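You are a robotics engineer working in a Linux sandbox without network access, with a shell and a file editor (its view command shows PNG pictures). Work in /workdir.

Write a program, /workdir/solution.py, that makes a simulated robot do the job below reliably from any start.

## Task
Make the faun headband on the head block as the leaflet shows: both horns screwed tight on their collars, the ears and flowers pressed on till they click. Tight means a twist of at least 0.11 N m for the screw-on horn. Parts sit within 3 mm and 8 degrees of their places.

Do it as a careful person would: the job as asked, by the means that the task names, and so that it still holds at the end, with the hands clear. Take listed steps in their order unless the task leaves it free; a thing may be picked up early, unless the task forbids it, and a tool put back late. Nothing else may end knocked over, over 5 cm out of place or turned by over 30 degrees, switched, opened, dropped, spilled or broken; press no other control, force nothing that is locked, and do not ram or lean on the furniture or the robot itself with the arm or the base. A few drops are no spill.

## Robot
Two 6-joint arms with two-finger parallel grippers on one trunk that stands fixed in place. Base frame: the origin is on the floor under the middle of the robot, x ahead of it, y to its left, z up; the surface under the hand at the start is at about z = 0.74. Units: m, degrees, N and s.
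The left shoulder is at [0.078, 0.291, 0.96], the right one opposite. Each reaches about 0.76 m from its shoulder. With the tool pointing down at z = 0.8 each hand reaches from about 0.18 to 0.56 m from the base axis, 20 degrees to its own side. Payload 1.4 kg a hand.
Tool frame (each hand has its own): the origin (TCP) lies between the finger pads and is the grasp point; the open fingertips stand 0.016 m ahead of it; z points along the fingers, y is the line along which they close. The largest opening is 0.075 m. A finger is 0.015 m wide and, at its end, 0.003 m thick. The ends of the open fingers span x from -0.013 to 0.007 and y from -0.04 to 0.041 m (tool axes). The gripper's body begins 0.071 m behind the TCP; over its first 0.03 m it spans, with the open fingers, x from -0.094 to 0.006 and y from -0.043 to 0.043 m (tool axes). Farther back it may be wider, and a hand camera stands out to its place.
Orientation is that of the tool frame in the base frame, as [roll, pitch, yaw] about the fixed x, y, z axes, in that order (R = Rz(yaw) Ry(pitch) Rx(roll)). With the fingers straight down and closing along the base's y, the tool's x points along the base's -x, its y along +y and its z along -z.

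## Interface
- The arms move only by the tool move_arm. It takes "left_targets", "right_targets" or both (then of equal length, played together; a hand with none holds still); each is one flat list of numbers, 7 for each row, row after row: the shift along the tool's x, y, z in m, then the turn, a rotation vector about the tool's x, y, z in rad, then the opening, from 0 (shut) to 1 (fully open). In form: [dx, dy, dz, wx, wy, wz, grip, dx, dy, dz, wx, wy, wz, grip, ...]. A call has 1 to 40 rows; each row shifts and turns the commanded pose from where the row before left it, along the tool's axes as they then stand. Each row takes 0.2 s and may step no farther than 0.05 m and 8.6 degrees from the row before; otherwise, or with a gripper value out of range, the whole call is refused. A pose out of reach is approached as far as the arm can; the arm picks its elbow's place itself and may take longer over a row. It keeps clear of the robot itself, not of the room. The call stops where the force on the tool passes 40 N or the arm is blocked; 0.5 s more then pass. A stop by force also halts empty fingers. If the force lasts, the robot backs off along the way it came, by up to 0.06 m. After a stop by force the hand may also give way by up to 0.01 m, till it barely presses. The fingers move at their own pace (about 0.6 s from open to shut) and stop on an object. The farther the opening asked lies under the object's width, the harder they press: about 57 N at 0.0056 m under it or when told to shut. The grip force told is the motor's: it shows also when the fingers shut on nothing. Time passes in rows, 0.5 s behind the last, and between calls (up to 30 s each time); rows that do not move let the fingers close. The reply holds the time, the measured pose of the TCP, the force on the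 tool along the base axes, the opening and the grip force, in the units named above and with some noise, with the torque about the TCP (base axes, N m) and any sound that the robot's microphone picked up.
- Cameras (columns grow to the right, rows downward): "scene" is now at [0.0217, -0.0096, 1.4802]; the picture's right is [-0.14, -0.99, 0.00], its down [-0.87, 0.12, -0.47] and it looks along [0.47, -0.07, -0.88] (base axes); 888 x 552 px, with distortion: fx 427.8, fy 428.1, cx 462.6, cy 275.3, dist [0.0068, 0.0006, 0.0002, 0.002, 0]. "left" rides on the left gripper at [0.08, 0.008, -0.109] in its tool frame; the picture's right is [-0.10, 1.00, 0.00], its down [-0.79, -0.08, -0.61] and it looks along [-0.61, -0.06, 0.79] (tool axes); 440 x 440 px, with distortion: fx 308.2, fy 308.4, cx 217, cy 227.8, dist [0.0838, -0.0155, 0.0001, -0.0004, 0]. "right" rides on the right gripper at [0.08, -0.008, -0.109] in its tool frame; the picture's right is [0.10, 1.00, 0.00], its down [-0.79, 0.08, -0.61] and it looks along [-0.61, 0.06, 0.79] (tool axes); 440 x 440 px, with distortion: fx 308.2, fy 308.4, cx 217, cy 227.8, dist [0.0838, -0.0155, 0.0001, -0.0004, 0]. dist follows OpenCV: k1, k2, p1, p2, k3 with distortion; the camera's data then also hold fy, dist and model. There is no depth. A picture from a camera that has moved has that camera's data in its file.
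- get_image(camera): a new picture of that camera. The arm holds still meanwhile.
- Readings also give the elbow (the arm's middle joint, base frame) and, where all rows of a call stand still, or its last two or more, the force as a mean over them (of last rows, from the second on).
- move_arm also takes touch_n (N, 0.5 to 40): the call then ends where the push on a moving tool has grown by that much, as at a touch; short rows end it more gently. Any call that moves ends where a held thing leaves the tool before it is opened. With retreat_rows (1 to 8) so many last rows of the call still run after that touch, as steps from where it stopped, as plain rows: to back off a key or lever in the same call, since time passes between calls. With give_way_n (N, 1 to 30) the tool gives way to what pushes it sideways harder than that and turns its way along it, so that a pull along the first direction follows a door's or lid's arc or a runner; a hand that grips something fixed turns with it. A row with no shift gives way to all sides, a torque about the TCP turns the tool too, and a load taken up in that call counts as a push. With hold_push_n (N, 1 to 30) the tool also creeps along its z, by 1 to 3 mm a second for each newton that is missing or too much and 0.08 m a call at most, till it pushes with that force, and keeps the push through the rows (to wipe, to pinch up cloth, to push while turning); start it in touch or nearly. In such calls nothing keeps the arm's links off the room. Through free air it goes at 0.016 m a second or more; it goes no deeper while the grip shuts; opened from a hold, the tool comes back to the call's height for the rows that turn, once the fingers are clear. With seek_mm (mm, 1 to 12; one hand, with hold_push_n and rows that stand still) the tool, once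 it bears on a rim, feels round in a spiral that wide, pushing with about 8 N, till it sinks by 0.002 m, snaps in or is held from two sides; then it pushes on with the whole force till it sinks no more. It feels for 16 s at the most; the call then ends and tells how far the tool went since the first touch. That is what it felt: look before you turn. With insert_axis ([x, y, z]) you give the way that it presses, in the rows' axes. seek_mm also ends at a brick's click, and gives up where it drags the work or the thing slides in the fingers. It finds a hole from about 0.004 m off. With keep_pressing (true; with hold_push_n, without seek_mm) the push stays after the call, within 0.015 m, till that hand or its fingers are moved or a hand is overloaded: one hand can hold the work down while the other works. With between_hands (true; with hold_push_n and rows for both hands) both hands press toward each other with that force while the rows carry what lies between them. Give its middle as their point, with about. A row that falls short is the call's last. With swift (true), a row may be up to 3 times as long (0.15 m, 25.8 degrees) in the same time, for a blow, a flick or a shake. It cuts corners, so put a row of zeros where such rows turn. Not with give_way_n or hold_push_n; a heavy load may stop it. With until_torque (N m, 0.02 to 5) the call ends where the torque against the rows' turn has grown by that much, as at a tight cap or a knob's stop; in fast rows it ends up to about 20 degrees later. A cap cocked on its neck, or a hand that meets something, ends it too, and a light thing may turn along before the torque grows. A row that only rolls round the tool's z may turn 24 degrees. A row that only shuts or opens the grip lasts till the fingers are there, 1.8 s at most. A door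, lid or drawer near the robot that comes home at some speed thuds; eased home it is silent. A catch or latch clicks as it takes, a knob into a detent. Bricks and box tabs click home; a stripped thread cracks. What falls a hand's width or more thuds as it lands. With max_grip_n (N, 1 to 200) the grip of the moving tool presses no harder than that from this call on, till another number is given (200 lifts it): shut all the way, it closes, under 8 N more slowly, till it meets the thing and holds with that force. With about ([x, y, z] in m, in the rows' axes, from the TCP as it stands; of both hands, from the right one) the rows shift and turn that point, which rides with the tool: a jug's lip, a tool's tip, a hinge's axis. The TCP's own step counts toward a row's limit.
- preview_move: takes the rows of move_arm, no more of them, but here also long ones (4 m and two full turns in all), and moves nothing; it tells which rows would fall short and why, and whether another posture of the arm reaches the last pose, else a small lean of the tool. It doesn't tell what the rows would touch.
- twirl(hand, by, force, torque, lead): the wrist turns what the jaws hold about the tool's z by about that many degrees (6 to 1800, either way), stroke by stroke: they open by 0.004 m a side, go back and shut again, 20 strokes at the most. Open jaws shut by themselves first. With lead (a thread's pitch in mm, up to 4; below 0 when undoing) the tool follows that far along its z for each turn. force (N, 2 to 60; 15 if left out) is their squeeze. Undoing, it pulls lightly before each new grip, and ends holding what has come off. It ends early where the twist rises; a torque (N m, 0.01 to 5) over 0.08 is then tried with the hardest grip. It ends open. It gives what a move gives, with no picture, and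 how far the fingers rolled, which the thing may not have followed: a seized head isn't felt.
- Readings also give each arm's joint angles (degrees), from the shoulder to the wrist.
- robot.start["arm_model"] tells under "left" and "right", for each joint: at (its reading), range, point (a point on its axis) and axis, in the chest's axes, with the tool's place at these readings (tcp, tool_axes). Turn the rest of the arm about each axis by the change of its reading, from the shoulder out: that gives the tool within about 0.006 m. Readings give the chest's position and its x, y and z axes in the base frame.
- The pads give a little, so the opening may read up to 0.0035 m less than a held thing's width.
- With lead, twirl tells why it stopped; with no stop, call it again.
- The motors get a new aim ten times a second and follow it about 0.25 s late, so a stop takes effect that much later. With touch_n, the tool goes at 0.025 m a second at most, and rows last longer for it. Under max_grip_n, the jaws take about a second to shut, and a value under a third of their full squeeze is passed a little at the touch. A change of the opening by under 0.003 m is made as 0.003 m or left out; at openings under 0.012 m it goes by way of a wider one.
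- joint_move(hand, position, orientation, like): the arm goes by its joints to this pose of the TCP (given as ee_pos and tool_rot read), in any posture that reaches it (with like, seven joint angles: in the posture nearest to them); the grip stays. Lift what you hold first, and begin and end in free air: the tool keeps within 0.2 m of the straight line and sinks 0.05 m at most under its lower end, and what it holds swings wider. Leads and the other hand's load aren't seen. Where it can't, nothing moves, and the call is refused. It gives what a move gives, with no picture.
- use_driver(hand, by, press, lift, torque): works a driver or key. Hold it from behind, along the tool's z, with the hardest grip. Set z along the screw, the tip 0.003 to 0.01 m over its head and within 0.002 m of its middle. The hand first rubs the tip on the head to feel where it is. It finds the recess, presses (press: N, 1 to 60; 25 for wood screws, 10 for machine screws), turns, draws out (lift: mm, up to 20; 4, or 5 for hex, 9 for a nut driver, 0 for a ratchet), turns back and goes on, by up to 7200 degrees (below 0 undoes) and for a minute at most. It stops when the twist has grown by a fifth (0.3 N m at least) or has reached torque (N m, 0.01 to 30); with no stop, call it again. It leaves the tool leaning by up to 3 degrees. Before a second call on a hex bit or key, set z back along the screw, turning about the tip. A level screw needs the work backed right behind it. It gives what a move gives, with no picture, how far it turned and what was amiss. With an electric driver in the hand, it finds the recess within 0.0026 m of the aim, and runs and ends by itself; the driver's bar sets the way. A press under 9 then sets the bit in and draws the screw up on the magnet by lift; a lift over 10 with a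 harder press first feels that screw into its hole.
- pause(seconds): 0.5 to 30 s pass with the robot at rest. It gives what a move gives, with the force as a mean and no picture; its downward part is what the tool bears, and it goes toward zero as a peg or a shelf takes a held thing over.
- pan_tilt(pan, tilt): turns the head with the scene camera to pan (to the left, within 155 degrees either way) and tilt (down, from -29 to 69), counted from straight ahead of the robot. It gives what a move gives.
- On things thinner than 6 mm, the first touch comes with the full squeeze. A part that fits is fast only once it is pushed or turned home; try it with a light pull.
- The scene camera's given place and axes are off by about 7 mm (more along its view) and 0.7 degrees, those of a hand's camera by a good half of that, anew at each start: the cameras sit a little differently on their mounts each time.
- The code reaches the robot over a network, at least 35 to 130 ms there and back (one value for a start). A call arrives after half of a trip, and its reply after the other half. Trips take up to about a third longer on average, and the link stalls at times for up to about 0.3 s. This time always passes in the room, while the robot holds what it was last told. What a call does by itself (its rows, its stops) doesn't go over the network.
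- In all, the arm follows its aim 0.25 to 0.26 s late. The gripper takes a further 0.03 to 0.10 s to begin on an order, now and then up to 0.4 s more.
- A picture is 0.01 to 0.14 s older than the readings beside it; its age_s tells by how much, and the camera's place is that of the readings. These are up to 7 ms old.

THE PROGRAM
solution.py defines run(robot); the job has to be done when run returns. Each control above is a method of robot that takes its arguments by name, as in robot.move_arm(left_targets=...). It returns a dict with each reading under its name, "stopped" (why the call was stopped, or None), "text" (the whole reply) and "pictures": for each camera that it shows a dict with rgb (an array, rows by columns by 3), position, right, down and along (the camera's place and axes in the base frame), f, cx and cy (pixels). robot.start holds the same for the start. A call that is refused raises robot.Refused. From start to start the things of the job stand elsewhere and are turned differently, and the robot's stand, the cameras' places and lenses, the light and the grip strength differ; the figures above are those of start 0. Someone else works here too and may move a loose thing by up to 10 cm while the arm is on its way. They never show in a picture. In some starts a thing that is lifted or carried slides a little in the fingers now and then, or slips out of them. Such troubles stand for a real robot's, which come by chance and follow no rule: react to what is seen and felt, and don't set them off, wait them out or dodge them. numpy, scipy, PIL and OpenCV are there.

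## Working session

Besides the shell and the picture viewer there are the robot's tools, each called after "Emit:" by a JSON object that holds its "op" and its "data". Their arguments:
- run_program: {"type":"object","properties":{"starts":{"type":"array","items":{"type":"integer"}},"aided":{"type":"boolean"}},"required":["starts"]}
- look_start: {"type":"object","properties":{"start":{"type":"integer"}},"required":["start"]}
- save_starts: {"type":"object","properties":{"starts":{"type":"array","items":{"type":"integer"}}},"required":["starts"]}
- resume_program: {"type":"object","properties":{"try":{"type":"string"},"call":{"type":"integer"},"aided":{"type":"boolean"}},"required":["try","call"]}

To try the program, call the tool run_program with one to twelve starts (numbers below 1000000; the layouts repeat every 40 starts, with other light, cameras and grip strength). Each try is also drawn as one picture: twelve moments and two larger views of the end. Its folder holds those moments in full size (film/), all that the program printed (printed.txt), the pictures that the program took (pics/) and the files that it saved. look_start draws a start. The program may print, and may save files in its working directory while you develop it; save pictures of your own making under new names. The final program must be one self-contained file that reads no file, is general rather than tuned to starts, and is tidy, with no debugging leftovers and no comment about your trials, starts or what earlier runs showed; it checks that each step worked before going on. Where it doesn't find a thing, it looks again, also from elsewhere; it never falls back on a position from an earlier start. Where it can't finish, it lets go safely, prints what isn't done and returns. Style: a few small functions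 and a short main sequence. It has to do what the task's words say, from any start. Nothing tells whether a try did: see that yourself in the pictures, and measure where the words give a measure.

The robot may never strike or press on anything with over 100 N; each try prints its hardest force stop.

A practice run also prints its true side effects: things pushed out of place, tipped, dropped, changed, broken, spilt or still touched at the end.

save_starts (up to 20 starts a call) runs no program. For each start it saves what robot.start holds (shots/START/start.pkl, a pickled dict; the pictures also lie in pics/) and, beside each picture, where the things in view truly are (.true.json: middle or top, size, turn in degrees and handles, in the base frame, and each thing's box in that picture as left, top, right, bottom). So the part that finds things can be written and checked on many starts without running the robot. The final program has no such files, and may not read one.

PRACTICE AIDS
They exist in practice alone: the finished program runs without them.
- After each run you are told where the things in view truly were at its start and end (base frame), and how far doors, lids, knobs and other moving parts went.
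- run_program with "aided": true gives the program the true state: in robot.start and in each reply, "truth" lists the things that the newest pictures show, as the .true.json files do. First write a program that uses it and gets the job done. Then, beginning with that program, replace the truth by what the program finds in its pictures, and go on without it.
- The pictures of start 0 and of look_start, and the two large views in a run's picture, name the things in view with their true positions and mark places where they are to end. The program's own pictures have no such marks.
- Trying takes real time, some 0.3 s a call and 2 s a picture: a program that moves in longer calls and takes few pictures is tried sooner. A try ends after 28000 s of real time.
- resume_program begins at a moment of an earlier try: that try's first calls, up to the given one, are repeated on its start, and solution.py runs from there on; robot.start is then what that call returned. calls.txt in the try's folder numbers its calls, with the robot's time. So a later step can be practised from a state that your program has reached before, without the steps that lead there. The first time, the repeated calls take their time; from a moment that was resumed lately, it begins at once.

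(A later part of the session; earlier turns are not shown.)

```bash
cd /workdir && cat src/04_models.py src/05_belief.py
```

```text
# ---------------------------------------------------------------- what the things look like

# Mean and scatter of brightness, redness and yellowness, in logarithms. 'none' only hides what lies behind it.
COLOURS = {
    'board': ((5.00, 0.04, 0.33), (0.35, 0.030, 0.08)),
    'peg': ((4.47, 0.12, 0.47), (0.39, 0.029, 0.08)),
    'head': ((4.66, 0.11, 0.46), (0.37, 0.025, 0.08)),
    'dark': ((3.90, 0.01, 0.04), (0.45, 0.040, 0.10)),
    'hand': ((3.70, 0.02, 0.03), (0.50, 0.090, 0.14)),
    'steel': ((4.60, 0.00, 0.12), (0.50, 0.050, 0.10)),
    'brown': ((3.90, 0.18, 0.23), (0.44, 0.043, 0.08)),
    'green': ((3.90, -0.27, 0.50), (0.55, 0.120, 0.13)),
    'moss': ((4.30, -0.44, 0.67), (0.45, 0.080, 0.10)),
    'root': ((3.98, 0.14, 0.26), (0.42, 0.049, 0.12)),
    'horn': ((4.28, 0.06, 0.51), (0.44, 0.030, 0.13)),
    'tip': ((4.52, 0.02, 0.62), (0.45, 0.033, 0.13)),
    'ear': ((4.57, 0.18, 0.48), (0.31, 0.020, 0.05)),
    'lining': ((4.65, 0.26, 0.12), (0.35, 0.040, 0.06)),
    'gold': ((4.75, -0.07, 0.88), (0.38, 0.075, 0.27)),
    'yellow': ((4.50, -0.20, 1.17), (0.38, 0.090, 0.23)),
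    'white': ((5.25, 0.01, 0.12), (0.32, 0.025, 0.07)),
    'red': ((3.50, 1.00, 0.10), (0.45, 0.260, 0.10)),
    'pink': ((4.14, 0.59, -0.08), (0.45, 0.120, 0.09)),
}
NUMBER = {colour: k + 1 for k, colour in enumerate(COLOURS)}
TABLE, BOARD_HALF, BOARD_THICK = 740.0, np.array([135.0, 420.0]), 9.0
REST, COLLAR_THICK, THREAD = 39.4, 9.7, 7.0
STUD, EAR_PEG, CROWN = np.array([0, 41.1, 113.4]), np.array([0, 86.0, 65.3]), np.array([0, 0, 117.7])
VINE = np.array([(-47.1, 0, 111.6), (-44.1, 34.1, 105.6), (-35.1, 66.1, 88.6)])
MIRROR = np.array([1, -1, 1])


def both_sides(pieces):
    return pieces + [(colour, points * MIRROR) for colour, points in pieces]


def post(at, radius, height):
    return lathe([(radius, 0), (radius, height - 1), (radius - 0.8, height)], at, sides=10)


def head_shape():
    dome = [(np.cos(a), 85.3 + 65.2 * np.sin(a) ** 1.04) for a in np.radians(np.linspace(0, 87, 12))]
    cheek = np.array([(x, y, z) for x, z in ((12, 38.4), (21.5, 38.4), (17.7, 65), (22, 65)) for y in (60, 78)])
    rest = [('dark', cheek), ('dark', cheek * (-1, 1, 1)), ('dark', box((-21.5, 62, 32), (21.5, 78.7, 38.4)))]
    return Shape([('head', lathe([(1, 30.5), *dome], sides=40) * (76, 66, 1)), ('dark', lathe([(40, 12), (40, 31)])),
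                  ('dark', lathe([(81.7, 0), (81.7, 11), (78.5, 12.7)], sides=48)), *both_sides(rest)], 4)


def pegs_shape():
    side = [post((-85.4, 335, 0), 4.3, 9), box((-97, 377.5, 0), (-74, 381.7, 17.5)),
            *[post((-90, y, 0), 2, 4) for y in (140, 200, 260)]]
    pegs = [*side, *[points * MIRROR for points in side],
            *[box((x - 4.3, y - 11.5, 0), (x + 4.3, y + 11.5, 18.5)) for x in (57, 93) for y in (187.3, 323.3)],
            *[post((75, y, 0), 2.7, 7) for y in (-160, -245)], *[post((-20, y, 0), 3, 5) for y in (-150, -220)]]
    return Shape([('peg', points) for points in pegs], 3)


def band_shape():
    bow = [(70 * np.cos(a), 45.3 + 69.6 * np.sin(a), np.cos(a), np.sin(a)) for a in np.radians(range(0, 91, 10))]
    cuts = [[(x, y - d * ny, z - d * nz) for x in (-13, 13) for d in (0, 3.3)] for y, z, ny, nz in [(70, 0, 1, 0), *bow]]
    boss = lathe([(11.4, 0), (11.4, -14.3)], sides=24)
    boss[24:, 2] -= 0.8 * boss[24:, 1]
    twig = [*(VINE - 9.9 * Z), (-23.9, 72.1, 67.9), (-11.5, 71.2, 58.2)]
    leaf = np.array([(0, -2.7, 0), (0, 2.7, 0), (13.6, -3, 0), (13.6, 3, 0), (17.6, 0, 0), (13.6, 0, 2), (13.6, 0, -2)])
    side = [('brown', np.vstack(pair)) for pair in zip(cuts, cuts[1:])]
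    side += [('brown', boss + STUD), ('steel', post(STUD, 3, 18.8)),
             ('brown', box((-8.8, 66, 60.3), (8.8, 95, 65.3))), ('steel', post(EAR_PEG, 3.3, 11))]
    side += [('green', rod(a, b, 2.5)) for a, b in zip(twig, twig[1:])]
    side += [('green', apply(turn(Z, 180 - yaw), leaf) + VINE[k] - 7 * Z)
             for k, yaw in ((0, 38), (1, -18), (1, 58), (2, 2), (2, 78))]
    knots = [*VINE, *(VINE[1:] * MIRROR)]
    return Shape([*both_sides(side), ('green', lathe([(5.1, -4), (5.1, 0)], CROWN)),
                  *[('green', lathe([(5.5, -10), (5.5, 0)], at)) for at in knots],
                  *[('steel', post(at, 1.5, 8.2)) for at in [*knots, CROWN]]])


def horn_shape():
    middle = np.c_[(0, 0, 1, 3.5, 7.3, 12.7, 19.6, 26.8), np.zeros(8), np.linspace(0, 74, 8)]
    along = [Z, *unit(np.gradient(middle, axis=0))[1:]]
    rings = [apply(pose(np.c_[np.cross(Y, z), Y, z], at), lathe([(r, 0)]))
             for at, z, r in zip(middle, along, (17.1, 16.3, 14.9, 13, 10.6, 7.6, 4.5, 1.1))]
    colours = ['root'] * 2 + ['horn'] * 2 + ['tip'] * 3
    return Shape([(colour, np.vstack(rings[k:k + 2])) for k, colour in enumerate(colours)], blends=True)


def ear_shape(side):
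    widths = (3.4, 8.2, 13.2, 16.8, 18.5, 17.6, 14.6, 10.2, 5.8, 1)
    leaf = lathe(zip(widths, (0, 4, 10, 18, 27, 36, 45, 54, 61, 67.1)), sides=16) * (0.3, 1, 1)
    lining = (leaf - 32 * Z) * (0.6, 0.72, 0.75) + (-2.7, 0, 32)
    return Shape([('ear', lathe([(8.5, 0), (8.5, 18), (5, 22.1)])), ('ear', apply(LEAF, leaf) * (1, side, 1)),
                  ('lining', apply(LEAF, lining) * (1, side, 1))], blends=True)


def flower_shape(bloom, colour, heart=None):
    pieces = [('green', lathe([(6.2, 0), (6.8, 9.5)])), ('green', lathe([(6.8, 9.5), bloom[0]])), (colour, lathe(bloom))]
    return Shape(pieces + [(heart, lathe([(3.8, -1), (3.8, 0.1)], bloom[-1][1] * Z))] * bool(heart))


# Along a finger: tool z, its far edge in tool x, and its inner and outer face.
FINGER = np.array([(-74, -92, 1.2, 26), (-58, -92, 1.2, 25), (-44, -57.4, 0.9, 19.5), (-29, -37.8, 0.6, 13.3),
                   (-14, -27.5, 0.3, 7.1), (12.6, -4.9, -0.3, 2.45)])


@lru_cache(maxsize=40)
def hand_shape(opening):
    cuts = [[(x, y + opening / 2, z) for x in (far, 7.1) for y in faces] for z, far, *faces in FINGER]
    finger = [('hand' if k else 'none', np.vstack(cuts[k:k + 2])) for k in range(5)]
    return Shape([*both_sides(finger), ('none', box((-94, -45, -92), (9, 45, -58))),
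                  ('none', lathe([(32, -200), (32, -92)], (-44, 0, 0))), ('none', box((64, -24, -136), (104, 24, -112)))], 4)


LEAF = shift((1.1, 6.6, 16.2)) @ turn(X, -62.3)
ROSE, DAISY = [(8.6, 11.3), (12.2, 14.6), (13.5, 21), (8.2, 23.9)], [(8.3, 12), (11.8, 14), (12.4, 20.8), (5.9, 22.8)]
HEAD, PEGS, BAND, HORN = head_shape(), pegs_shape(), band_shape(), horn_shape()
BOARD = Shape([*PEGS.pieces, *[('board', box((x, y, -BOARD_THICK), (x + 134.5, y + 140, 0)))
                               for x in (-134.5, 0) for y in range(-420, 420, 140)]], 5)
COLLAR = Shape([('moss', lathe([(18.1, 0), (20.1, 2.8), (19.6, 6.5), (14, COLLAR_THICK)], sides=32))])
STAND = Shape([('none', box((-100, -440, 795), (161, 440, 865)))], 200)
NEIGHBOURS = Shape([('none', box((40, -900, 0), (400, -495, 125)))], 200)
LEAFLET = Shape([('white', box((0, -210, 0), (3, 210, 299)))], 8)
LINKS = [Shape([('none', lathe([(45, -35), (45, length + 35)], sides=10))], 15) for length in (UPPER_ARM, FOREARM, WRIST)]


# ---------------------------------------------------------------- what is known, and how well

class Belief:
    """One covariance over the errors of all frames."""

    def __init__(self):
        self.cov, self.frames = np.zeros((0, 0)), []

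    def add(self, frame, doubt):
        self.frames.append(frame)
        self.cov = block_diag(self.cov, doubt)
        return slice(len(self.cov) - len(doubt), len(self.cov))

    def states(self):
        return [frame.state for frame in self.frames]

    def correct(self, states, step):
        for frame, state in zip(self.frames, states):
            frame.correct(state, step[frame.span])

    def gain(self, slope, weight):
        shared = self.cov @ slope.T
        return shared @ np.linalg.inv(np.eye(len(slope)) + weight @ slope @ shared)

    def narrow(self, slope, weight):
        self.cov = self.cov - self.gain(slope, weight) @ weight @ (slope @ self.cov)
        self.cov = (self.cov + self.cov.T) / 2

    def measure(self, slope, miss, sigma):
        """Takes in one number that is known by other means than a picture."""
        weight = np.eye(1) / sigma ** 2
        self.correct(self.states(), self.gain(slope[None], weight) @ weight @ [miss])
        self.narrow(slope[None], weight)

    def restate(self, span, slope, doubt=0):
        """Replaces some errors by a mix of the present ones, plus new doubt."""
        self.cov[span] = slope @ self.cov
        self.cov[:, span] = self.cov @ slope.T
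        self.cov[span, span] += doubt


class Frame:
    """An uncertain pose that rides on a parent frame."""

    def __init__(self, belief, parent, state, doubt, shape=None):
        self.belief, self.parent, self.state, self.shape = belief, parent, state, shape
        self.span = belief.add(self, doubt)

    @property
    def pose(self):
        return self.parent.pose @ self.state if self.parent else self.state

    @property
    def centre(self):
        return apply(self.pose, self.shape.centre)

    def correct(self, state, step):
        self.state = state @ from_twist(step)

    def slope(self):
        """The twist of this frame for each error in the belief."""
        own = np.eye(6, len(self.belief.cov), self.span.start)
        return own + adjoint(inverse(self.state)) @ self.parent.slope() if self.parent else own

    def slope_from(self, other):
        return self.slope() - adjoint(inverse(self.pose) @ other.pose) @ other.slope()

    def ride_on(self, parent):
        self.belief.restate(self.span, self.slope_from(parent))
        self.parent, self.state = parent, inverse(parent.pose) @ self.pose

    def loosen(self, degrees, mm, about=None):
        """Allows for a move along the parent's axes, turning about the middle or a given point of this frame."""
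        carry = adjoint(pose(self.state[:3, :3].T, self.shape.centre if about is None else about))
        self.belief.cov[self.span, self.span] += carry @ spread(degrees, mm) @ carry.T

    def put(self, parent, T, degrees, mm):
        """Forgets what was known of this frame and starts anew from a pose in the base frame."""
        self.parent, self.state = parent, inverse(parent.pose) @ T if parent else T
        self.belief.restate(self.span, np.zeros((6, len(self.belief.cov))))
        self.loosen(degrees, mm)


class Camera(Frame):
    def __init__(self, belief, parent, state, doubt, name):
        super().__init__(belief, parent, state, doubt)
        self.name, self.tint = name, np.zeros(3, np.float32)
```

```bash
cd /workdir && cat src/06_vision.py src/06x_find.py
```

```text
# ---------------------------------------------------------------- seeing

# Bits of edge. The rows tell how far each moves along its normal for a twist of the thing.
Outline = namedtuple('Outline', 'points pixels normals lengths colours rows')
Tripod = namedtuple('Tripod', 'pose tint')


def sample(image, at):
    flat = np.clip(at, -9, 9999).reshape(len(at), -1, 2).astype(np.float32)
    return cv2.remap(image, flat, None, cv2.INTER_LINEAR).reshape(at.shape[:-1] + image.shape[2:])


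def tones_of(rgb):
    r, g, b = cv2.split(np.log(np.float32(rgb) + 8))
    return cv2.merge([(r + g + b) / 3, r - 1.4 * g + 0.4 * b, g - b])


def likeness(tones, colour):
    mean, scatter = np.float32(COLOURS[colour])
    return 1 / (1 + (((tones - mean) / scatter) ** 2).sum(-1) ** 2 / 50)


def contrast_of(tones, ground):
    return np.linalg.norm((tones - ground) / np.float32([0.3, 0.08, 0.16]), axis=-1).clip(0, 1)


def camera_pose(picture):
    axes = Rotation.from_matrix(np.c_[picture['right'], picture['down'], picture['along']]).as_matrix()
    return pose(axes, 1000 * np.asarray(picture['position']))


class View:
    """One picture, freed of lens distortion. It holds as long as its camera does not move."""

    def __init__(self, picture, camera):
        self.camera, self.shares = camera, {}
        self.f, self.c = np.array([picture['f'], picture.get('fy', picture['f'])]), np.array([picture['cx'], picture['cy']])
        self.size = np.array(picture['rgb'].shape[1::-1])
        K = np.r_[np.c_[np.diag(self.f), self.c], [Z]]
        at = cv2.initUndistortRectifyMap(K, np.array(picture.get('dist', np.zeros(5))), None, K, self.size, cv2.CV_32FC2)[0]
        self.rgb = cv2.remap(np.float32(picture['rgb']), at, None, cv2.INTER_CUBIC, borderMode=cv2.BORDER_REPLICATE).clip(0, 255)
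        self.valid = np.float32(((at > 3) & (at < self.size - 4)).all(-1))
        self.tones, self.contrast = tones_of(cv2.GaussianBlur(self.rgb, (0, 0), 0.8)), np.ones_like(self.valid)

    @property
    def eye(self):
        return self.camera.pose[:3, 3]

    def shows(self, thing):
        return self.shares.get(thing, 0) >= 0.5

    def denies(self, thing):
        return self.shares.get(thing, 1) < 0.5

    def project(self, points):
        """Pixel and depth of points."""
        seen = apply(inverse(self.camera.pose), points)
        return seen[..., :2] / np.maximum(seen[..., 2:], 1) * self.f + self.c, seen[..., 2]

    def rays(self, pixels):
        flat = (pixels - self.c) / self.f
        return np.insert(flat, 2, 1, axis=-1) @ self.camera.pose[:3, :3].T

    def at_height(self, pixels, z):
        rays = self.rays(pixels)
        return self.eye + rays * (z - self.eye[2]) / np.minimum(rays[..., 2:], -1e-3)

    def plane(self, z):
        return self.at_height(np.dstack(np.meshgrid(*map(np.arange, self.size))), z)

    def blobs(self, colours, allowed, size, count):
        """The pixels around which these colours are denser than farther off."""
        like = np.max([likeness(self.tones - self.camera.tint, colour) for colour in colours], axis=0)
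        density = np.subtract(*(cv2.GaussianBlur(like * self.contrast * allowed, (0, 0), blur) for blur in (size / 3.5, size / 1.3)))
        for _ in range(count):
            _, peak, _, pixel = cv2.minMaxLoc(density)
            if peak > 0.05:
                cv2.circle(density, pixel, int(1.8 * size), 0, -1)
                yield np.array(pixel, float)

    def paint(self, solids, corner=(0, 0), size=None, scale=1.0):
        """A picture of colour numbers for (shape, pose) pairs; 0 is empty, 255 is 'none'."""
        image, patches = np.zeros((self.size if size is None else size)[::-1], np.uint8), []
        for shape, T in solids:
            pixels, depth = self.project(apply(T, shape.points))
            pixels, first = np.int32((((pixels - corner + 0.5) * scale - 0.5) * 8).clip(-1e5, 1e5)), 0
            for colour, points in shape.pieces:
                span, first = slice(first, first + len(points)), first + len(points)
                if depth[span].min() > 5:
                    patches.append((depth[span].mean() + 1000 * (colour == 'board'), NUMBER.get(colour, 255), pixels[span]))
        for _, number, pixels in sorted(patches, key=lambda patch: -patch[0]):
            cv2.fillConvexPoly(image, cv2.convexHull(pixels), number, shift=3)
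        return image

    def balance(self, solids):
        """Takes the camera's brightness and colour cast from the board."""
        board = (self.paint(solids) == NUMBER['board']) & (self.valid > 0)
        board &= likeness((self.tones - self.camera.tint + COLOURS['board'][0]) / 2, 'board') > 0.5
        for tones, usable in ((slice(1), board), (slice(1, 3), board & (self.rgb.max(-1) < 245))):
            if usable.sum() > 3000:
                self.camera.tint[tones] = (np.median(self.tones[usable], axis=0) - COLOURS['board'][0])[tones]

    def match(self, shape, poses, shifts, hidden):
        """How well the colours of a shape meet the picture, for each pose moved by each shift."""
        centre = apply(poses[0], shape.centre)
        slides = self.project(centre + shifts)[0] - self.project(centre)[0]
        pixels = self.project(apply(np.array(poses), shape.points))[0].reshape(-1, 2).clip(-20, self.size + 20)
        scale = min(1.0, max(60 / (np.ptp(pixels, axis=0).max() + 1), 0.35))
        corner, slack = pixels.min(0) - 5 / scale, min(int(abs(slides).max() * scale) + 1, 60)
        size = np.int32(np.ptp(pixels, axis=0) * scale) + 11
        grid = corner + (np.dstack(np.meshgrid(*map(np.arange, size + 2 * slack))) - slack + 0.5) / scale - 0.5
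        tones, shown = sample(self.tones, grid) - self.camera.tint, sample(self.valid * ~hidden, grid)
        contrast, scores = sample(self.contrast, grid), []
        maps = {colour: (likeness(tones, colour) * contrast - 0.4) * shown for colour in set(shape.colours) - {'none'}}
        for T in poses:
            image = self.paint([(shape, T)], corner, size, scale)
            around = cv2.dilate(image, np.ones((9, 9))) * (cv2.dilate(image, np.ones((3, 3))) == 0)
            met, total = 0, 0
            for colour, like in maps.items():
                inside, outside = image == NUMBER[colour], around == NUMBER[colour]
                stamp = inside / (inside.sum() + 1) - outside / (outside.sum() + 0.2 * inside.sum() + 1)
                weight = (inside.sum() + 1e-6) ** 0.4
                met, total = met + cv2.matchTemplate(like, np.float32(weight * stamp), cv2.TM_CCORR), total + weight
            scores.append(sample(met, slides * scale + slack) / total)
        return np.array(scores)

    def outline(self, shape, T, others):
        """The bits of edge that should show against another colour."""
        bits = shape.rim(apply(inverse(T), self.eye))
        points = apply(T, shape.middle[bits])
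        pixels, depth = self.project(points)
        keep = (depth > 20) & (sample(self.valid, pixels) > 0.9)
        bits, points, pixels, depth = bits[keep], points[keep], pixels[keep], depth[keep]
        run = self.project(points + shape.run[bits] @ T[:3, :3].T)[0] - pixels
        inward = self.project(points + unit(apply(T, shape.centres[shape.piece[bits]]) - points))[0] - pixels
        normals = unit(run)[:, ::-1] * (1, -1)
        normals *= -np.sign((normals * inward).sum(1, keepdims=True))
        eye, rays = self.eye, self.rays(np.vstack([pixels - 1.2 * normals, pixels + 0.8 * normals, pixels + 2.5 * normals]))
        nearest, met = np.full(len(rays), np.inf), np.full(len(rays), '', 'U8')
        mine = np.zeros(len(rays), bool)
        for solid, place in [(shape, T), *others]:
            far, piece = solid.hit(apply(inverse(place), eye), rays @ place[:3, :3])
            closer = far < nearest
            nearest[closer], met[closer], mine[closer] = far[closer], solid.colours[piece[closer]], place is T
        own, met = shape.colours[shape.piece[bits]], met.reshape(3, -1)
        alike = (met == own) | (mine.reshape(3, -1) & shape.blends)
        keep = (own != 'none') & alike[0] & ~alike[1:].any(0) & (nearest.reshape(3, -1)[2] > depth - 5)
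        points, normals, relative = shape.middle[bits[keep]], normals[keep], inverse(self.camera.pose) @ T
        seen, across = apply(relative, points), normals * self.f
        slopes = np.c_[across, -(across * seen[:, :2]).sum(1) / seen[:, 2]] / seen[:, 2:] @ relative[:3, :3]
        return Outline(points, pixels[keep], normals, np.linalg.norm(run[keep], axis=1).clip(0, 6), own[keep],
                       np.c_[np.cross(points, slopes), slopes])

    def edges(self, outline, reach):
        """The offset of the likeliest edge along each normal, the trust in it, and the share of the outline that is met."""
        steps = np.arange(-int(2 * reach) - 6, int(2 * reach) + 7) / 2
        at = outline.pixels[:, None] + steps[:, None] * outline.normals[:, None]
        rgb = sample(self.rgb, at)
        change = 300 * np.linalg.norm(gaussian_filter1d(rgb, 1.4, axis=1, order=1), axis=2) / (rgb.mean(2).clip(0, 110) + 30)
        tones, like = sample(self.tones, at) - self.camera.tint, np.zeros(change.shape)
        for colour in set(outline.colours):
            like[outline.colours == colour] = likeness(tones[outline.colours == colour], colour)
        here, before, after, steps = change[:, 6:-6], change[:, 5:-7], change[:, 7:-5], steps[6:-6]
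        good = ((here >= before) & (here > after) & (here > 3)) * here / (here + 10) * sample(self.valid, at[:, 6:-6])
        good = good * (0.05 + like[:, 2:-10]) * (1.2 - like[:, 11:-1]) * np.exp(-0.85 * (steps / reach) ** 2)
        best = np.arange(len(good)), good.argmax(1)
        fine = (before - after)[best] / np.minimum((before + after - 2 * here)[best], -1e-6) / 4
        offsets, good = np.where(good[best] > 0, steps[best[1]] + fine, 0), good[best]
        share = np.average((good > 0.1) & (abs(offsets) < 1.2), weights=outline.lengths)
        return offsets, good * outline.lengths / (1 + (4 * offsets / reach) ** 2) / reach, share

    def support(self, shape, T, others):
        """How well an outline is met, give or take a few pixels."""
        outline = self.outline(shape, T, others)
        return 6 * self.edges(outline, 6)[1].sum() / (outline.lengths.sum() + 30) if len(outline.lengths) else 0

    def pull(self, thing, others, start, sigmas):
        """Pulls a thing's outline onto the picture, looking for it within so many standard deviations."""
        belief, reach = thing.belief, None
        step = np.zeros(len(belief.cov))
        while reach is None or reach > 1.5:
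            outline, slope = self.outline(thing.shape, thing.pose, others), thing.slope_from(self.camera)
            rows, doubt = outline.rows, slope @ belief.cov @ slope.T
            if outline.lengths.sum() < 25:
                return None
            if reach is None:
                reach = min(sigmas * (1 + np.sqrt(((rows @ doubt) * rows).sum(1).mean())), 16 if sigmas < 4 else 90)
            if reach > 16:
                slides = lattice((reach, reach), 2)
                shifts = slides / self.f * self.project(thing.centre)[1] @ self.camera.pose[:3, :2].T
                offsets = outline.normals @ slides[self.match(thing.shape, [thing.pose], shifts, self.covered(others, thing.centre)).argmax()]
                trust, reach = outline.lengths / outline.lengths.sum(), 12
            else:
                offsets, trust, share = self.edges(outline, max(reach, 2.5))
                reach *= 0.75
            weight, drive = rows.T @ (rows * trust[:, None]), rows.T @ (trust * offsets)
            flaw = self.flaw(outline.points, inverse(self.camera.pose) @ thing.pose)
            damping = np.linalg.inv(np.eye(6) + weight @ flaw)
            weight = damping @ weight
            step = belief.gain(slope, weight) @ (damping @ drive + weight @ slope @ step)
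            belief.correct(start, step)
        surprise = (slope @ step) @ np.linalg.solve(doubt + flaw, slope @ step)
        return share - 0.04 * max(np.sqrt(surprise) - 3, 0), step, slope, weight

    def fit(self, thing, others, least=0.5):
        """Keeps the best fit if that share of the outline is met. Returns the share, or None if the thing is out of sight."""
        belief, start, best = thing.belief, thing.belief.states(), None
        for sigmas in (3, 7, 1.6):
            result = self.pull(thing, others, start, sigmas)
            belief.correct(start, np.zeros(len(belief.cov)))
            if result and (not best or result[0] > best[0] + 0.04):
                best = result
            if not best or best[0] > 0.75:
                break
        if best and best[0] >= least:
            belief.correct(start, best[1])
            belief.narrow(*best[2:])
        return best and best[0]

    def flaw(self, points, relative):
        """The doubt that stays in any fit, since models and edges are slightly off."""
        middle = points.mean(0)
        ray = apply(relative, middle) @ relative[:3, :3]
        far, size = np.linalg.norm(ray), np.linalg.norm(points.std(0))
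        blur = np.hypot(0.12, 0.2 * far / self.f[0])
        doubt = spread(np.degrees(blur / size), blur) + block_diag(np.zeros((3, 3)), np.outer(ray, ray) * (1.5 * blur / size) ** 2)
        return adjoint(shift(middle)) @ doubt @ adjoint(shift(middle)).T

    def covered(self, solids, at):
        """The pixels taken by solids, as far as they may lie in front of a point."""
        far = np.linalg.norm(at - self.eye)
        return self.paint([(shape, T) for shape, T in solids
                           if shape is not BOARD and np.linalg.norm(apply(T, shape.centre) - self.eye) < far]) > 0

    def keep(self, solids):
        """A copy for finding what stands out from the table. It stays true when the camera and these solids move on."""
        kept, reach = copy.copy(self), np.clip(45 * self.f[0] / (self.eye[2] - TABLE), 1, 100)
        ground = tones_of(cv2.medianBlur(np.uint8(self.rgb), 2 * int(reach) + 1))
        kept.camera, kept.solids = Tripod(self.camera.pose, self.camera.tint.copy()), solids
        kept.contrast = contrast_of(self.tones, ground)
        return kept


# ---------------------------------------------------------------- finding loose things

Find = namedtuple('Find', 'score kind pose')
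CONVINCING = 0.2


def footing(shape, T):
    """How high the lowest point of a thing is over the board or the table, and how a twist changes that."""
    points = apply(T, shape.skin)
    heights = points[:, 2] + np.clip(3 * (abs(points[:, :2]) - BOARD_HALF + 3).max(1), 0, BOARD_THICK)
    return heights.min(), np.r_[np.cross(shape.skin[heights.argmin()], T[2, :3]), T[2, :3]]


def ground(board, at):
    """The point of the board or the table under a point."""
    x, y, _ = apply(inverse(board), at)
    return apply(board, (x, y, 0 if (np.abs((x, y)) < BOARD_HALF).all() else -BOARD_THICK))


def leads(view, board, kind):
    """Points of the table where a kind of part may lie."""
    height = board[2, 3] + (70 if kind.shape is BAND else 12)
    x, y, _ = np.moveaxis(apply(inverse(board), view.plane(height)), -1, 0)
    painted = view.paint(view.solids)
    free = ((painted == 0) | (painted == NUMBER['board'])) & (abs(y + 20) < 495) & (abs(x - 25) < 237)
    table = view.tones[free & (painted == 0)]
    if len(table) > 0.2 * free.sum():
        free = free * contrast_of(view.tones, np.median(table, axis=0))
    size = min(kind.shape.radius, 35) * view.f[0] / (1.2 * (view.eye[2] - board[2, 3]))
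    pixels = view.blobs(set(kind.shape.colours) - {'steel', 'green'}, free, size, 14)
    return [ground(board, view.at_height(pixel, height)) for pixel in pixels]


def best(finds, count):
    return sorted(finds, key=lambda find: -find.score)[:count]


def guesses(views, kind, at, reach):
    """For each side that a part may lie on, the poses near a point in which its colours meet the views best."""
    shifts, finds = lattice((reach, reach, 3 * (len(views) > 1)), 1.5) * (1, 1, 3), []
    hidden = [view.covered(view.solids, at) for view in views]
    for down in kind.downs:
        poses = kind.lying(down, at)
        scores = np.mean([view.match(kind.shape, poses, shifts, mask) for view, mask in zip(views, hidden)], axis=0)
        finds += best([Find(row.max(), kind, shift(shifts[row.argmax()]) @ T) for row, T in zip(scores, poses)], 2)
    return finds


def refine(views, board, find):
    """Pulls the outline of a thing on the table onto all views at once, each of which may be slightly shifted."""
    shape, T, step = find.kind.shape, find.pose, np.zeros(6 + 3 * len(views))
    doubt = adjoint(shift(shape.centre)) @ spread(15, 6) @ adjoint(shift(shape.centre)).T
    stiffness = block_diag(np.linalg.inv(doubt), np.eye(3 * len(views)) / 2)
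    for reach in min(shape.radius / 5, 8) * 0.8 ** np.arange(8):
        height, slope = footing(shape, inverse(board) @ T)
        slope = np.r_[slope, 0 * step[6:]]
        weight, drive, shares = stiffness + np.outer(slope, slope), -stiffness @ step - slope * height, []
        places = [shift(aside) @ T for aside in step[6:].reshape(-1, 3)]
        for view, place, own in zip(views, places, np.eye(len(views))):
            outline = view.outline(shape, place, view.solids)
            if outline.lengths.sum() > 15:
                offsets, trust, share = view.edges(outline, max(reach * view.f[0] / np.linalg.norm(view.eye - T[:3, 3]), 2.5))
                rows = np.c_[outline.rows, np.kron(own, outline.rows[:, 3:] @ T[:3, :3].T)]
                weight, drive = weight + rows.T * trust @ rows, drive + rows.T @ (trust * offsets)
                shares.append(share)
        move = np.linalg.solve(weight, drive)
        step, T = step + move, T @ from_twist(move[:6])
    colours = [view.match(shape, [place], np.zeros((1, 3)), view.covered(view.solids, apply(T, shape.centre)))
               for view, place in zip(views, places)]
    return Find((np.mean(colours) + 0.2 + 0.1 * (T[2, 2] > 0.9)) * min(shares, default=0), find.kind, T)
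```

```bash
cd /workdir && cat src/07_arm.py src/08_parts.py src/09_space.py
```

```text
# ---------------------------------------------------------------- one arm

FULL_OPENING, PAD = 75.0, np.array([0.5, 0, 7.0])
STIFFNESS = 1000 * np.array([68, 68, 68, 9, 9, 9.0])
# How far a joint lags its command: friction, friction under load, sag under load, constant.
LAG = np.radians([(0.42, 0.33, 0.3, 0.52, 0.55, 0.62), (0, 0.62, 0.62, 0.3, 0.3, 0), [0] * 6, [0] * 6]).T
# How far a joint may be off its reading: constant, two waves, flex under load, two kinds of play, local rest.
SKEW = np.radians(np.outer([2.2, 1.5, 1.5, 0.6, 0.2, 0.1, 0.13], np.ones(6)))
USUAL = np.radians([0, 35, 90, 30, 0, 0])
JOINT_SETS = np.array(list(itertools.product((0, 1), repeat=6)))


class Arm(Frame):
    """An arm as a frame at its tool. Joint angles are true ones; only `read` and `aim` are the motors'."""

    def __init__(self, robot, belief, side):
        self.robot, self.name, self.sign = robot, side, 1 if side == 'left' else -1
        joints = robot.start['arm_model'][side]['point']
        self.base = 1000 * (np.r_[joints[0][:2], joints[1][2]] + robot.start['chest position'])
        super().__init__(belief, None, np.zeros(SKEW.shape), np.diag(SKEW.ravel() ** 2))
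        self.other, self.heading, self.grip, self.heard = None, np.zeros(6), 1.0, ''
        self.lag_weight, self.lag_sum = np.tile(np.eye(4), (6, 1, 1)), LAG.copy()
        self.read = self.angles(robot.start)
        self.take_readings(robot.start)
        self.aim, self.aim_known = chain(self.base, self.read)[0], False
        self.camera = Camera(belief, self, inverse(self.aim) @ camera_pose(robot.start['pictures'][side]), spread(0.3, 3), side)

    def angles(self, reply):
        """The joint readings, refined by the finer reading of the tool's position."""
        flip = -self.sign
        q = np.radians(np.delete(reply[self.name + '_joint angles'], 2) - (0, 0, 0, 0, 90, 0)) * (flip, 1, 1, 1, flip, flip)
        at = chain(self.base, q)[0][:3, 3]
        J = jacobian(self.base, q, at)[3:]
        return q + J.T @ np.linalg.solve(J @ J.T + 150 ** 2 * np.eye(3), 1000 * np.array(reply[self.name + '_ee_pos']) - at)

    def take_readings(self, reply):
        before, self.read = self.read, self.angles(reply)
        travel = np.degrees(self.read - before)
        self.heading = np.clip(self.heading + travel * 8, -1, 1)
        self.opening = 1000 * max(reply[self.name + '_width'], 0)
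        self.twist = reply[self.name + '_wrist_torque'][2]
        self.shape = hand_shape(round(self.opening * 4) / 4)
        kept = np.ones(SKEW.shape)
        kept[-1] = np.exp(-np.linalg.norm(travel) / 25)
        self.state = self.state * kept
        slope = np.eye(kept.size, len(self.belief.cov), self.span.start) * kept.reshape(-1, 1)
        self.belief.restate(self.span, slope, np.diag((SKEW ** 2 * (1 - kept ** 2)).ravel()))
        self.terms = self.skew_terms(self.read, self.heading)
        self.correct(self.state, np.zeros(SKEW.size))

    def skew_terms(self, read, heading):
        loads, away = load(self.base, read), read - USUAL
        borne = np.tanh(loads / 0.1)
        return np.array([np.ones(6), np.sin(away), np.cos(away) - 1, loads, borne, heading * (1 - abs(borne)), np.ones(6)])

    def correct(self, state, step):
        self.state = state + step.reshape(SKEW.shape)
        self.q = self.read + (self.state * self.terms).sum(0)
        self.tool, self.joints, _ = chain(self.base, self.q)

    @property
    def pose(self):
        return self.tool

    @property
    def clicked(self):
        return 'snap' in self.heard or 'click' in self.heard

    def slope(self):
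        J = np.kron(np.eye(2), self.tool[:3, :3].T) @ jacobian(self.base, self.q, self.tool[:3, 3])
        slope = np.zeros((6, len(self.belief.cov)))
        slope[:, self.span] = (J[:, None] * self.terms).reshape(6, -1)
        return slope

    def links(self, q):
        across, joints = spin(2, q[0])[:, 1], chain(self.base, q)[1]
        return [(shape, pose(np.c_[np.cross(across, unit(b - a)), across, unit(b - a)], a))
                for shape, a, b in zip(LINKS, joints[1:], joints[2:])]

    def solids(self, postures):
        return [solid for q in postures for solid in [(self.shape, chain(self.base, q)[0]), *self.links(q)]]

    def lag_terms(self, read, heading):
        loads = load(self.base, read)
        return np.array([heading, heading * abs(loads), loads, np.ones(6)]).T

    def command(self, q, heading=np.zeros(6), effort=0):
        """The aim that takes joints which move in these directions to q, and has them exert these torques there."""
        read = q
        for _ in range(3):
            read = q - (self.state * self.skew_terms(read, np.where(heading, heading, self.heading))).sum(0)
        lag = np.linalg.solve(self.lag_weight, self.lag_sum[..., None])[..., 0]
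        return read + (lag * self.lag_terms(read, heading)).sum(1) + effort / STIFFNESS

    def effort(self, q, point, force):
        """The joint torques for a force at a point of the tool."""
        return jacobian(self.base, q, apply(chain(self.base, q)[0], point))[3:].T @ force

    def call(self, control, **arguments):
        reply = control(**arguments)
        self.heard += ' '.join(line for line in reply['text'].lower().splitlines() if line.startswith('heard'))
        for arm in (self, self.other):
            arm.take_readings(reply)
        return reply

    def take_aim(self):
        """Makes the commanded pose known again, by commanding the present one."""
        self.aim = chain(self.base, self.read)[0]
        self.aim_known = False
        with suppress(self.robot.Refused):
            self.call(self.robot.joint_move, hand=self.name, position=(self.aim[:3, 3] / 1000).tolist(),
                      orientation=Rotation.from_matrix(self.aim[:3, :3]).as_euler('xyz', degrees=True).tolist())
            self.aim_known = True

    def send(self, aims, **options):
        rows = []
        for aim in aims:
            last = posture(self.base, self.aim)
            jump = to_twist(inverse(self.aim) @ chain(self.base, aim)[0])
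            count = int(max(np.linalg.norm(jump[:3]) / 0.14, np.linalg.norm(jump[3:]) / 45)) + 1
            for T in chain(self.base, np.linspace(last, aim, count + 1)[1:])[0]:
                step, self.aim = to_twist(inverse(self.aim) @ T), T
                rows.append([*step[3:] / 1000, *step[:3], self.grip])
        for k in range(0, len(rows), 40):
            reply = self.call(self.robot.move_arm, **{self.name + '_targets': np.ravel(rows[k:k + 40]).tolist()}, **options)
            if reply['stopped']:
                self.take_aim()
                raise Trouble(f"the {self.name} arm was stopped: {reply['stopped']}")
            if 'out of reach' in reply['text']:
                return self.take_aim()

    def follow(self, path, pace=1.0, force=np.zeros(3), **options):
        """Moves through these postures with soft start and stop, leading each joint by its friction."""
        path = np.vstack([self.q, path])
        tools = chain(self.base, path)[0]
        jumps = [to_twist(inverse(a) @ b) for a, b in zip(tools, tools[1:])]
        done = np.cumsum([0] + [max(np.linalg.norm(j[:3]) / 0.12, np.linalg.norm(j[3:]) / 35, 1e-6) / pace for j in jumps])
        speed = np.convolve(np.ones(int(done[-1]) + 1), np.ones(3))
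        marks = np.r_[0, np.cumsum(speed)] * done[-1] / speed.sum()
        steps = np.array([np.interp(marks, done, joint) for joint in path.T]).T
        headings = np.tanh(np.degrees(np.diff(steps, axis=0)) / 0.03)
        aims = [self.command(q, heading, self.effort(q, PAD, force)) for q, heading in zip(steps[1:], headings)]
        self.send([*aims, aims[-1], self.command(path[-1])], **options)
        moved = (abs(headings[-1]) > 0.95) & (np.degrees(abs(path[-1] - path[0])) > 1.5) & (not force.any())
        terms = self.lag_terms(self.read, headings[-1]) * moved[:, None]
        self.lag_weight += terms[:, :, None] * terms[:, None]
        self.lag_sum += terms * np.clip(aims[-1] - self.read, -0.035, 0.035)[:, None]

    def line(self, target, pace=0.3, **options):
        """Moves the tool straight to a pose."""
        way = to_twist(inverse(self.pose) @ target)
        path = posture(self.base, np.array([self.pose @ from_twist(way * share) for share in np.linspace(0.2, 1, 5)]))
        if self.slack(path).min() < -8:
            raise Trouble(f'the {self.name} arm cannot reach that far')
        self.follow(path, pace, **options)

    def slack(self, q):
        """Degrees left to the nearest joint limit; below zero the posture is out of reach."""
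        read = q - self.state[0] - self.state[1] * np.sin(q - USUAL)
        return np.degrees(np.minimum(read - LIMITS[:, 0], LIMITS[:, 1] - read).min(-1))

    def settle(self, target, point=(0, 0, 0), mm=(0.6, 0.6, 1.2), degrees=1.2, tries=10):
        """Nudges as few joints as possible against their friction till a point of the tool is in its place."""
        scale, extra = 1 / np.sqrt(np.diag(spread(degrees, mm))), np.zeros((3, 6))
        for _ in range(tries):
            at = apply(self.pose, point)
            miss = scale * np.r_[to_twist(target @ inverse(self.pose))[:3], apply(target, point) - at]
            if abs(miss).max() < 1:
                return True
            J = scale[:, None] * jacobian(self.base, self.q, at) * JOINT_SETS[:, None]
            moves = np.linalg.solve(J.mT @ J + 300 * np.eye(6), J.mT @ miss[:, None])
            left = (((J @ moves)[..., 0] - miss) ** 2).sum(1) + (J ** 2).sum((1, 2)) * np.radians(0.1) ** 2
            move, before = moves[1:][left[1:].argmin(), :, 0], self.q
            heading = np.sign(move).astype(int)
            push = self.command(before + move, heading) + heading * extra[heading, range(6)]
            self.send([push] * 3 + [self.command(before + move)])
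            short = (move - (self.q - before)) * heading
            extra[heading, range(6)] += np.where(short > 0.7 * abs(move), np.radians(0.2), 0.3 * short)
        return False

    def push(self, point, force, rows=6):
        """Builds up a force at a point of the tool through the joints' springs, holds it and lets go again."""
        effort, q = self.effort(self.q, point, force), self.q
        self.send([self.command(q, effort=effort * share) for share in [*np.linspace(0, 1, rows + 1)[1:], 1]])
        q = np.linspace(q, self.q - 0.12 * effort / STIFFNESS, 4)
        self.send([self.command(q[k], effort=effort * (3 - k) / 3) for k in (1, 2, 3)])

    def fingers(self, opening, force=40):
        before, self.grip = self.grip, float(np.clip(opening / FULL_OPENING, 0, 1))
        if self.grip != before:
            self.call(self.robot.move_arm, **{self.name + '_targets': [0.0] * 6 + [self.grip]}, max_grip_n=force)


# ---------------------------------------------------------------- the parts and how they may be held

LIFT, BACK, SPARE = 25, 30, 11
NEVER = np.inf
Grasps = namedtuple('Grasps', 'tools widths risks fitting')


def pinches(at, closings, width, risk=0.0, fitting=0.0):
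    """Tool poses in a part's frame that pinch it at a point, coming from all sides, with the cost of using them."""
    found = []
    for y in unit(closings):
        z = unit(np.cross(y, np.cross(y, Z if abs(y[2]) < 0.99 else X)))
        for degrees in range(0, 360, 15):
            T = pose(np.c_[np.cross(y, z), y, z], at) @ turn(Y, degrees) @ shift(-PAD)
            found.append((T, width, risk, fitting))
    return found


def touches(at):
    """Tool poses that rest the lowest corner of the shut fingertips on a point."""
    tips = box((-4.9, -2.4, 12.6), (7.1, 2.4, 12.6))
    for yaw, tilt, roll in itertools.product(range(0, 360, 15), (15, 30, 45, 55), range(-90, 91, 30)):
        T = downward(yaw, tilt, roll)
        corners = apply(T, tips)
        yield shift(at - corners[corners[:, 2] < corners[:, 2].min() + 0.5].mean(0)) @ T, 0, tilt / 10, 0


def all_round(step):
    return spin(2, np.radians(range(0, 360, step)))[..., 0]


class Kind:
    """What parts of one sort share. `downs` are the directions that may face the table, the usual ones first."""

    def __init__(self, shape, downs, grasps, turns=False, squeeze=30, steady=1, proud=0.0, top=None):
        self.shape, self.downs, self.steady, self.blunders = shape, unit(downs), steady, []
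        self.turns, self.squeeze, self.proud, self.top = turns, squeeze, proud, top
        self.grasps = self.unhindered(grasps)

    def unhindered(self, grasps):
        """The grasps in whose way the part itself does not stand."""
        grasps, tree = Grasps(*map(np.array, zip(*grasps))), cKDTree(self.shape.skin)
        for back, spare, least in ((0, 3, -1), (15, SPARE, 1.5), (BACK, SPARE, 1.5)):
            balls = apply(grasps.tools, hand_balls(grasps.widths + spare * (grasps.widths > 0)) - back * Z)
            free = (tree.query(balls, distance_upper_bound=50)[0] - HAND_BALLS[:, 3]).min(1) > least
            grasps = Grasps(*(column[free] for column in grasps))
        return grasps

    @cached_property
    def askew(self):
        """Slanted and shallow grasps, for a part that lies awkwardly."""
        skews = [(shift(PAD - back * Z) @ from_twist([*np.radians([x, 0, z]), 0, 0, 0]) @ shift(-PAD), (x * x + z * z) / 100 + back / 2)
                 for x, z in lattice((26, 26), 13) for back in (0, 3.5) if np.hypot(x, z) < 30]
        return self.unhindered((tool @ skew, width, risk + more, 0) for tool, width, risk, _ in zip(*self.grasps) for skew, more in skews)

    @cached_property
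    def crowding(self):
        """For each two grasps, the cost of two hands using them at once."""
        balls, radii = np.float32(apply(self.grasps.tools, hand_balls(self.grasps.widths + SPARE / 2))), np.float32(HAND_BALLS[:, 3])
        at, along = apply(self.grasps.tools, PAD), self.grasps.tools[:, :3, 2]
        gaps, squares = np.zeros((len(balls), len(balls))), (balls ** 2).sum(-1)
        for k, own in enumerate(balls):
            facing = np.flatnonzero((along[:k] @ along[k] < 0.1) & (np.linalg.norm(at[:k] - at[k], axis=1) > 8))
            far = np.sqrt((squares[facing, :, None] + squares[k] - 2 * balls[facing] @ own.T).clip(0))
            gaps[k, facing] = gaps[facing, k] = ((far - radii).min(2) - radii).min(1)
        return np.where(gaps > 2, 16 / gaps.clip(2), NEVER)

    def resembles(self, other):
        return self.top == other.top if self.top else self is other

    def blunders_near(self, T):
        """How often a closer look has shown no such part at this place."""
        return sum(np.linalg.norm(apply(T, self.shape.centre) - at) < 15 for at in self.blunders)

    def lying(self, down, at, step=15):
        """Poses in which the part rests with its middle over a point of a surface."""
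        T = pose(Rotation.align_vectors([-Z], [down])[0].as_matrix()) @ shift(-self.shape.centre)
        T = shift(-Z * apply(T, self.shape.points)[:, 2].min()) @ T
        yaws = [0] if self.turns and abs(down[2]) > 0.99 else range(0, 360, step)
        return [shift(at) @ turn(Z, yaw) @ T for yaw in yaws]


def tilted(*degrees):
    return [(np.sin(a), 0, -np.cos(a)) for a in np.radians(degrees)]


def band_kind():
    grasps = [g for at in (STUD, STUD * MIRROR) for g in pinches(at + 10 * Z, all_round(20), 6)]
    return Kind(BAND, tilted(0, 90, -68), grasps, squeeze=57)


def horn_kind():
    waist = all_round(30) @ spin(1, np.radians(22)).T
    grasps = pinches(14 * Z, all_round(15), 32) + pinches((6.5, 0, 40), waist, 23, 3, NEVER)
    return Kind(HORN, all_round(45) + 0.18 * Z, grasps, proud=THREAD)


def ear_kind(side):
    middle, across = apply(LEAF, 25 * Z) * (1, side, 1), LEAF[:3, 1] * (1, side, 1)
    grasps = pinches(11 * Z, [X, -X], 17) + pinches(middle, [X, -X], 11, 1, 4)
    for high in (0, 2 * X, -2 * X, 4 * X, -4 * X):
        risk = np.linalg.norm(high) ** 2 / 5
        grasps += pinches(high + middle, [across, -across], 37, risk, 4)
        grasps += pinches(high + 11 * Z - side * 1.5 * Y, [Z, -Z], 22, risk / 2, NEVER)
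    return Kind(ear_shape(side), [-X, X], grasps, steady=2, proud=4.5, top=22.1)


def flower_kind(colour, bloom, heart=None):
    grasps = pinches(19 * Z, all_round(15), 27) + pinches(4 * Z, all_round(30), 13, 1, NEVER)
    return Kind(flower_shape(bloom, colour, heart), tilted(0, 63, 90, 137, 180), grasps, turns=True, proud=4.7, top=bloom[-1][1])


class Part(Frame):
    """A part, and its seat in the frame of what it is fitted to.

    `stem` is the height of the pin that it goes on; `found` tells how surely it has been made out.
    """

    def __init__(self, host, noun, kind, seat, stem):
        super().__init__(host.belief, None, np.eye(4), spread(0, 0), kind.shape)
        self.host, self.noun, self.kind, self.seat, self.stem = host, noun, kind, shift(seat), stem
        self.found, self.fast, self.done, self.mishaps = 0, False, False, []

    @property
    def name(self):
        return ('', 'left ', 'right ')[int(np.sign(self.seat[1, 3]))] + self.noun

    @property
    def offset(self):
        return inverse(self.host.pose @ self.seat) @ self.pose

    @property
    def on_pin(self):
        offset = self.offset
        return np.linalg.norm(offset[:2, 3]) < 2.5 and offset[2, 3] < self.kind.proud + 2 and angle(offset[:3, 2], Z) < 8

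    def overlaps(self, shape, T):
        gaps = apply(self.pose, [self.shape.centre, *self.shape.centres])[:, None] - apply(T, [shape.centre, *shape.centres])
        return np.linalg.norm(gaps, axis=-1).min() < 11

    def slide(self, times=1):
        """Allows for the part having slid between the fingers."""
        self.loosen(times * np.array([2, 6, 2]), times * np.array([2, 0.5, 2]), apply(inverse(self.state), PAD))


def kit(head):
    """The parts in the order of the leaflet."""
    rim = [g for risk, z in enumerate((7.5, 9, 10.5)) for g in pinches(z * Z, all_round(15), 40, risk ** 2)]
    collar, horn = Kind(COLLAR, tilted(0, 22), rim, turns=True), horn_kind()
    pink, daisy = flower_kind('pink', ROSE), flower_kind('white', DAISY, 'gold')
    band, steps = Part(head, 'headband', band_kind(), REST * Z, 30), []
    for noun, kinds, seat, stem in [('collar', [collar] * 2, STUD, 18.8), ('horn', [horn] * 2, STUD + COLLAR_THICK * Z, 9.4),
                                    ('ear', [ear_kind(1), ear_kind(-1)], EAR_PEG, 11),
                                    ('pink rose', [pink] * 2, VINE[2], 8.2), ('daisy', [daisy] * 2, VINE[1], 8.2)]:
        steps += [(noun, kinds[0], seat, stem), (noun, kinds[1], seat * MIRROR, stem)]
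    steps += [('sunflower', flower_kind('yellow', DAISY, 'root'), CROWN, 8.2),
              ('red rose', flower_kind('red', ROSE), VINE[0], 8.2)]
    return [band] + [Part(band, *step) for step in steps]


# ---------------------------------------------------------------- keeping clear

def finger_balls():
    """Balls that fill the finger on the tool's +y side: centre, radius and the side that it opens to."""
    for z, pitch in ((11, 4), (7, 4), (3, 5), (-2, 5), (-8, 6), (-15, 8), (-24, 10), (-35, 14), (-49, 18), (-65, 20)):
        far, inner, outer = (np.interp(z, FINGER[:, 0], column) for column in FINGER.T[1:])
        half = (outer - inner) / 2
        for x in np.linspace(far + half * 0.6, 7 - half * 0.6, int((7 - far - half) / pitch) + 2):
            yield x, inner + half, z, half * 1.2 + 0.2, 1


HAND_BALLS = np.array([*finger_balls(), *(np.array([*finger_balls()]) * (1, -1, 1, 1, -1)),
                       *[(x, y, -77, 24, 0) for x in (-78, -44, -8) for y in (-32, 0, 32)],
                       (-44, 0, -110, 42, 0), (-44, 0, -145, 46, 0), (-44, 0, -180, 48, 0),
                       (15, 0, -120, 20, 0), (48, 0, -120, 20, 0), (86, 0, -120, 30, 0)])


def hand_balls(opening):
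    return HAND_BALLS[:, :3] + np.multiply.outer(opening, HAND_BALLS[:, 4:] * Y / 2)


def downward(yaw, tilt, roll=0):
    """The tool pointing down, tilted forward, turned about the vertical, and rolled about the fingers."""
    return turn(Z, yaw) @ turn(Y, 180 - tilt) @ turn(Z, roll)


class Space:
    """Tells how far an arm and what it carries stay from the table, the things on it and what stands around it."""

    def __init__(self, board, solids):
        boxes = STAND, NEIGHBOURS, LEAFLET
        self.to_board, self.boxes = inverse(board), [(shape.points, inverse(T)) for shape, T in solids if shape in boxes]
        skins = [apply(T, (PEGS if shape is BOARD else shape).skin) for shape, T in solids if shape not in boxes]
        self.tree = cKDTree(np.vstack(skins))

    def gap(self, centres, radii, enough, skim):
        x, y, z = np.moveaxis(apply(self.to_board, centres), -1, 0)
        off_board = np.maximum(abs(x) - BOARD_HALF[0], abs(y) - BOARD_HALF[1])
        table = np.minimum(z + BOARD_THICK, np.hypot(z.clip(0), off_board.clip(0))) - radii
        far = np.linalg.norm(centres[..., :2], axis=-1) - MAST
        for corners, T in self.boxes:
            at = apply(T, centres)
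            far = np.minimum(far, np.linalg.norm(at - at.clip(corners[0], corners[-1]), axis=-1) - 3)
        gaps = np.minimum(table * np.where(radii < 5, skim, 1), far - radii).min(-1).clip(None, enough)
        open_ = gaps > -3
        for low, high in ((-9, 5), (5, 25), (25, 60)):
            some = (radii > low) & (radii <= high)
            if some.any() and open_.any():
                far = self.tree.query(centres[open_][:, some], distance_upper_bound=radii[some].max() + enough)[0]
                gaps[open_] = np.minimum(gaps[open_], (far - radii[some]).min(-1))
                open_ = gaps > -3
        return gaps

    def clearance(self, arm, q, opening, carried=np.zeros((0, 3)), enough=8.0, skim=1):
        """For each posture the least gap, up to `enough`. The fingertips' gap to the table counts `skim` times."""
        tools, joints, _ = chain(arm.base, q)
        limbs = [joints[:, k] + (joints[:, k + 1] - joints[:, k]) * share for k, share in
                 ((1, 0.5), (1, 0.75), (2, 0), (2, 0.25), (2, 0.5), (2, 0.75), (3, 0), (3, 0.6))]
        centres = np.concatenate([apply(tools, hand_balls(opening)), np.stack(limbs, 1), apply(tools, carried)], 1)
        return self.gap(centres, np.r_[HAND_BALLS[:, 3], [50] * len(limbs), [0] * len(carried)], enough, skim)

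    def route(self, arm, goal, carried):
        """Postures that lead to the goal: straight if that is clear, else over points drawn higher and higher up."""
        dice, ends = np.random.default_rng(0), np.array([arm.q, goal])
        slack = self.clearance(arm, ends, arm.opening, carried, 25)
        for care, boldness in itertools.product((1, 0.3, 0), np.linspace(0, 1, 100) ** 0.7):
            middle = ends + (ends[::-1] - ends) * dice.uniform(0, 0.4, (2, 1)) * dice.integers(2)
            middle += np.radians(boldness * dice.normal((0, -28, 0, 0, 0, 0), (12, 10, 18, 18, 12, 12), (2, 6)))
            corners = np.vstack([ends[0], middle.clip(LIMITS[:, 0] + 0.12, LIMITS[:, 1] - 0.12), ends[1]])
            path = np.vstack([np.linspace(a, b, int(np.degrees(abs(b - a)) @ (4, 4, 3, 2, 2, 1) / 12) + 2)[1:]
                              for a, b in zip(corners, corners[1:])])
            tips = apply(chain(arm.base, np.vstack([ends, path]))[0], HAND_BALLS[[0, -1, -4], :3])
            from_ends = np.linalg.norm(tips[2:, None] - tips[:2], axis=-1).min(-1)
            wanted = np.minimum((slack - 1.5 + 0.15 * care * from_ends).min(1), 6 + 16 * care)
            if (self.clearance(arm, path, arm.opening, carried, 25) >= wanted).all():
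                return path
        raise Trouble(f'the {arm.name} arm finds no clear way')
```

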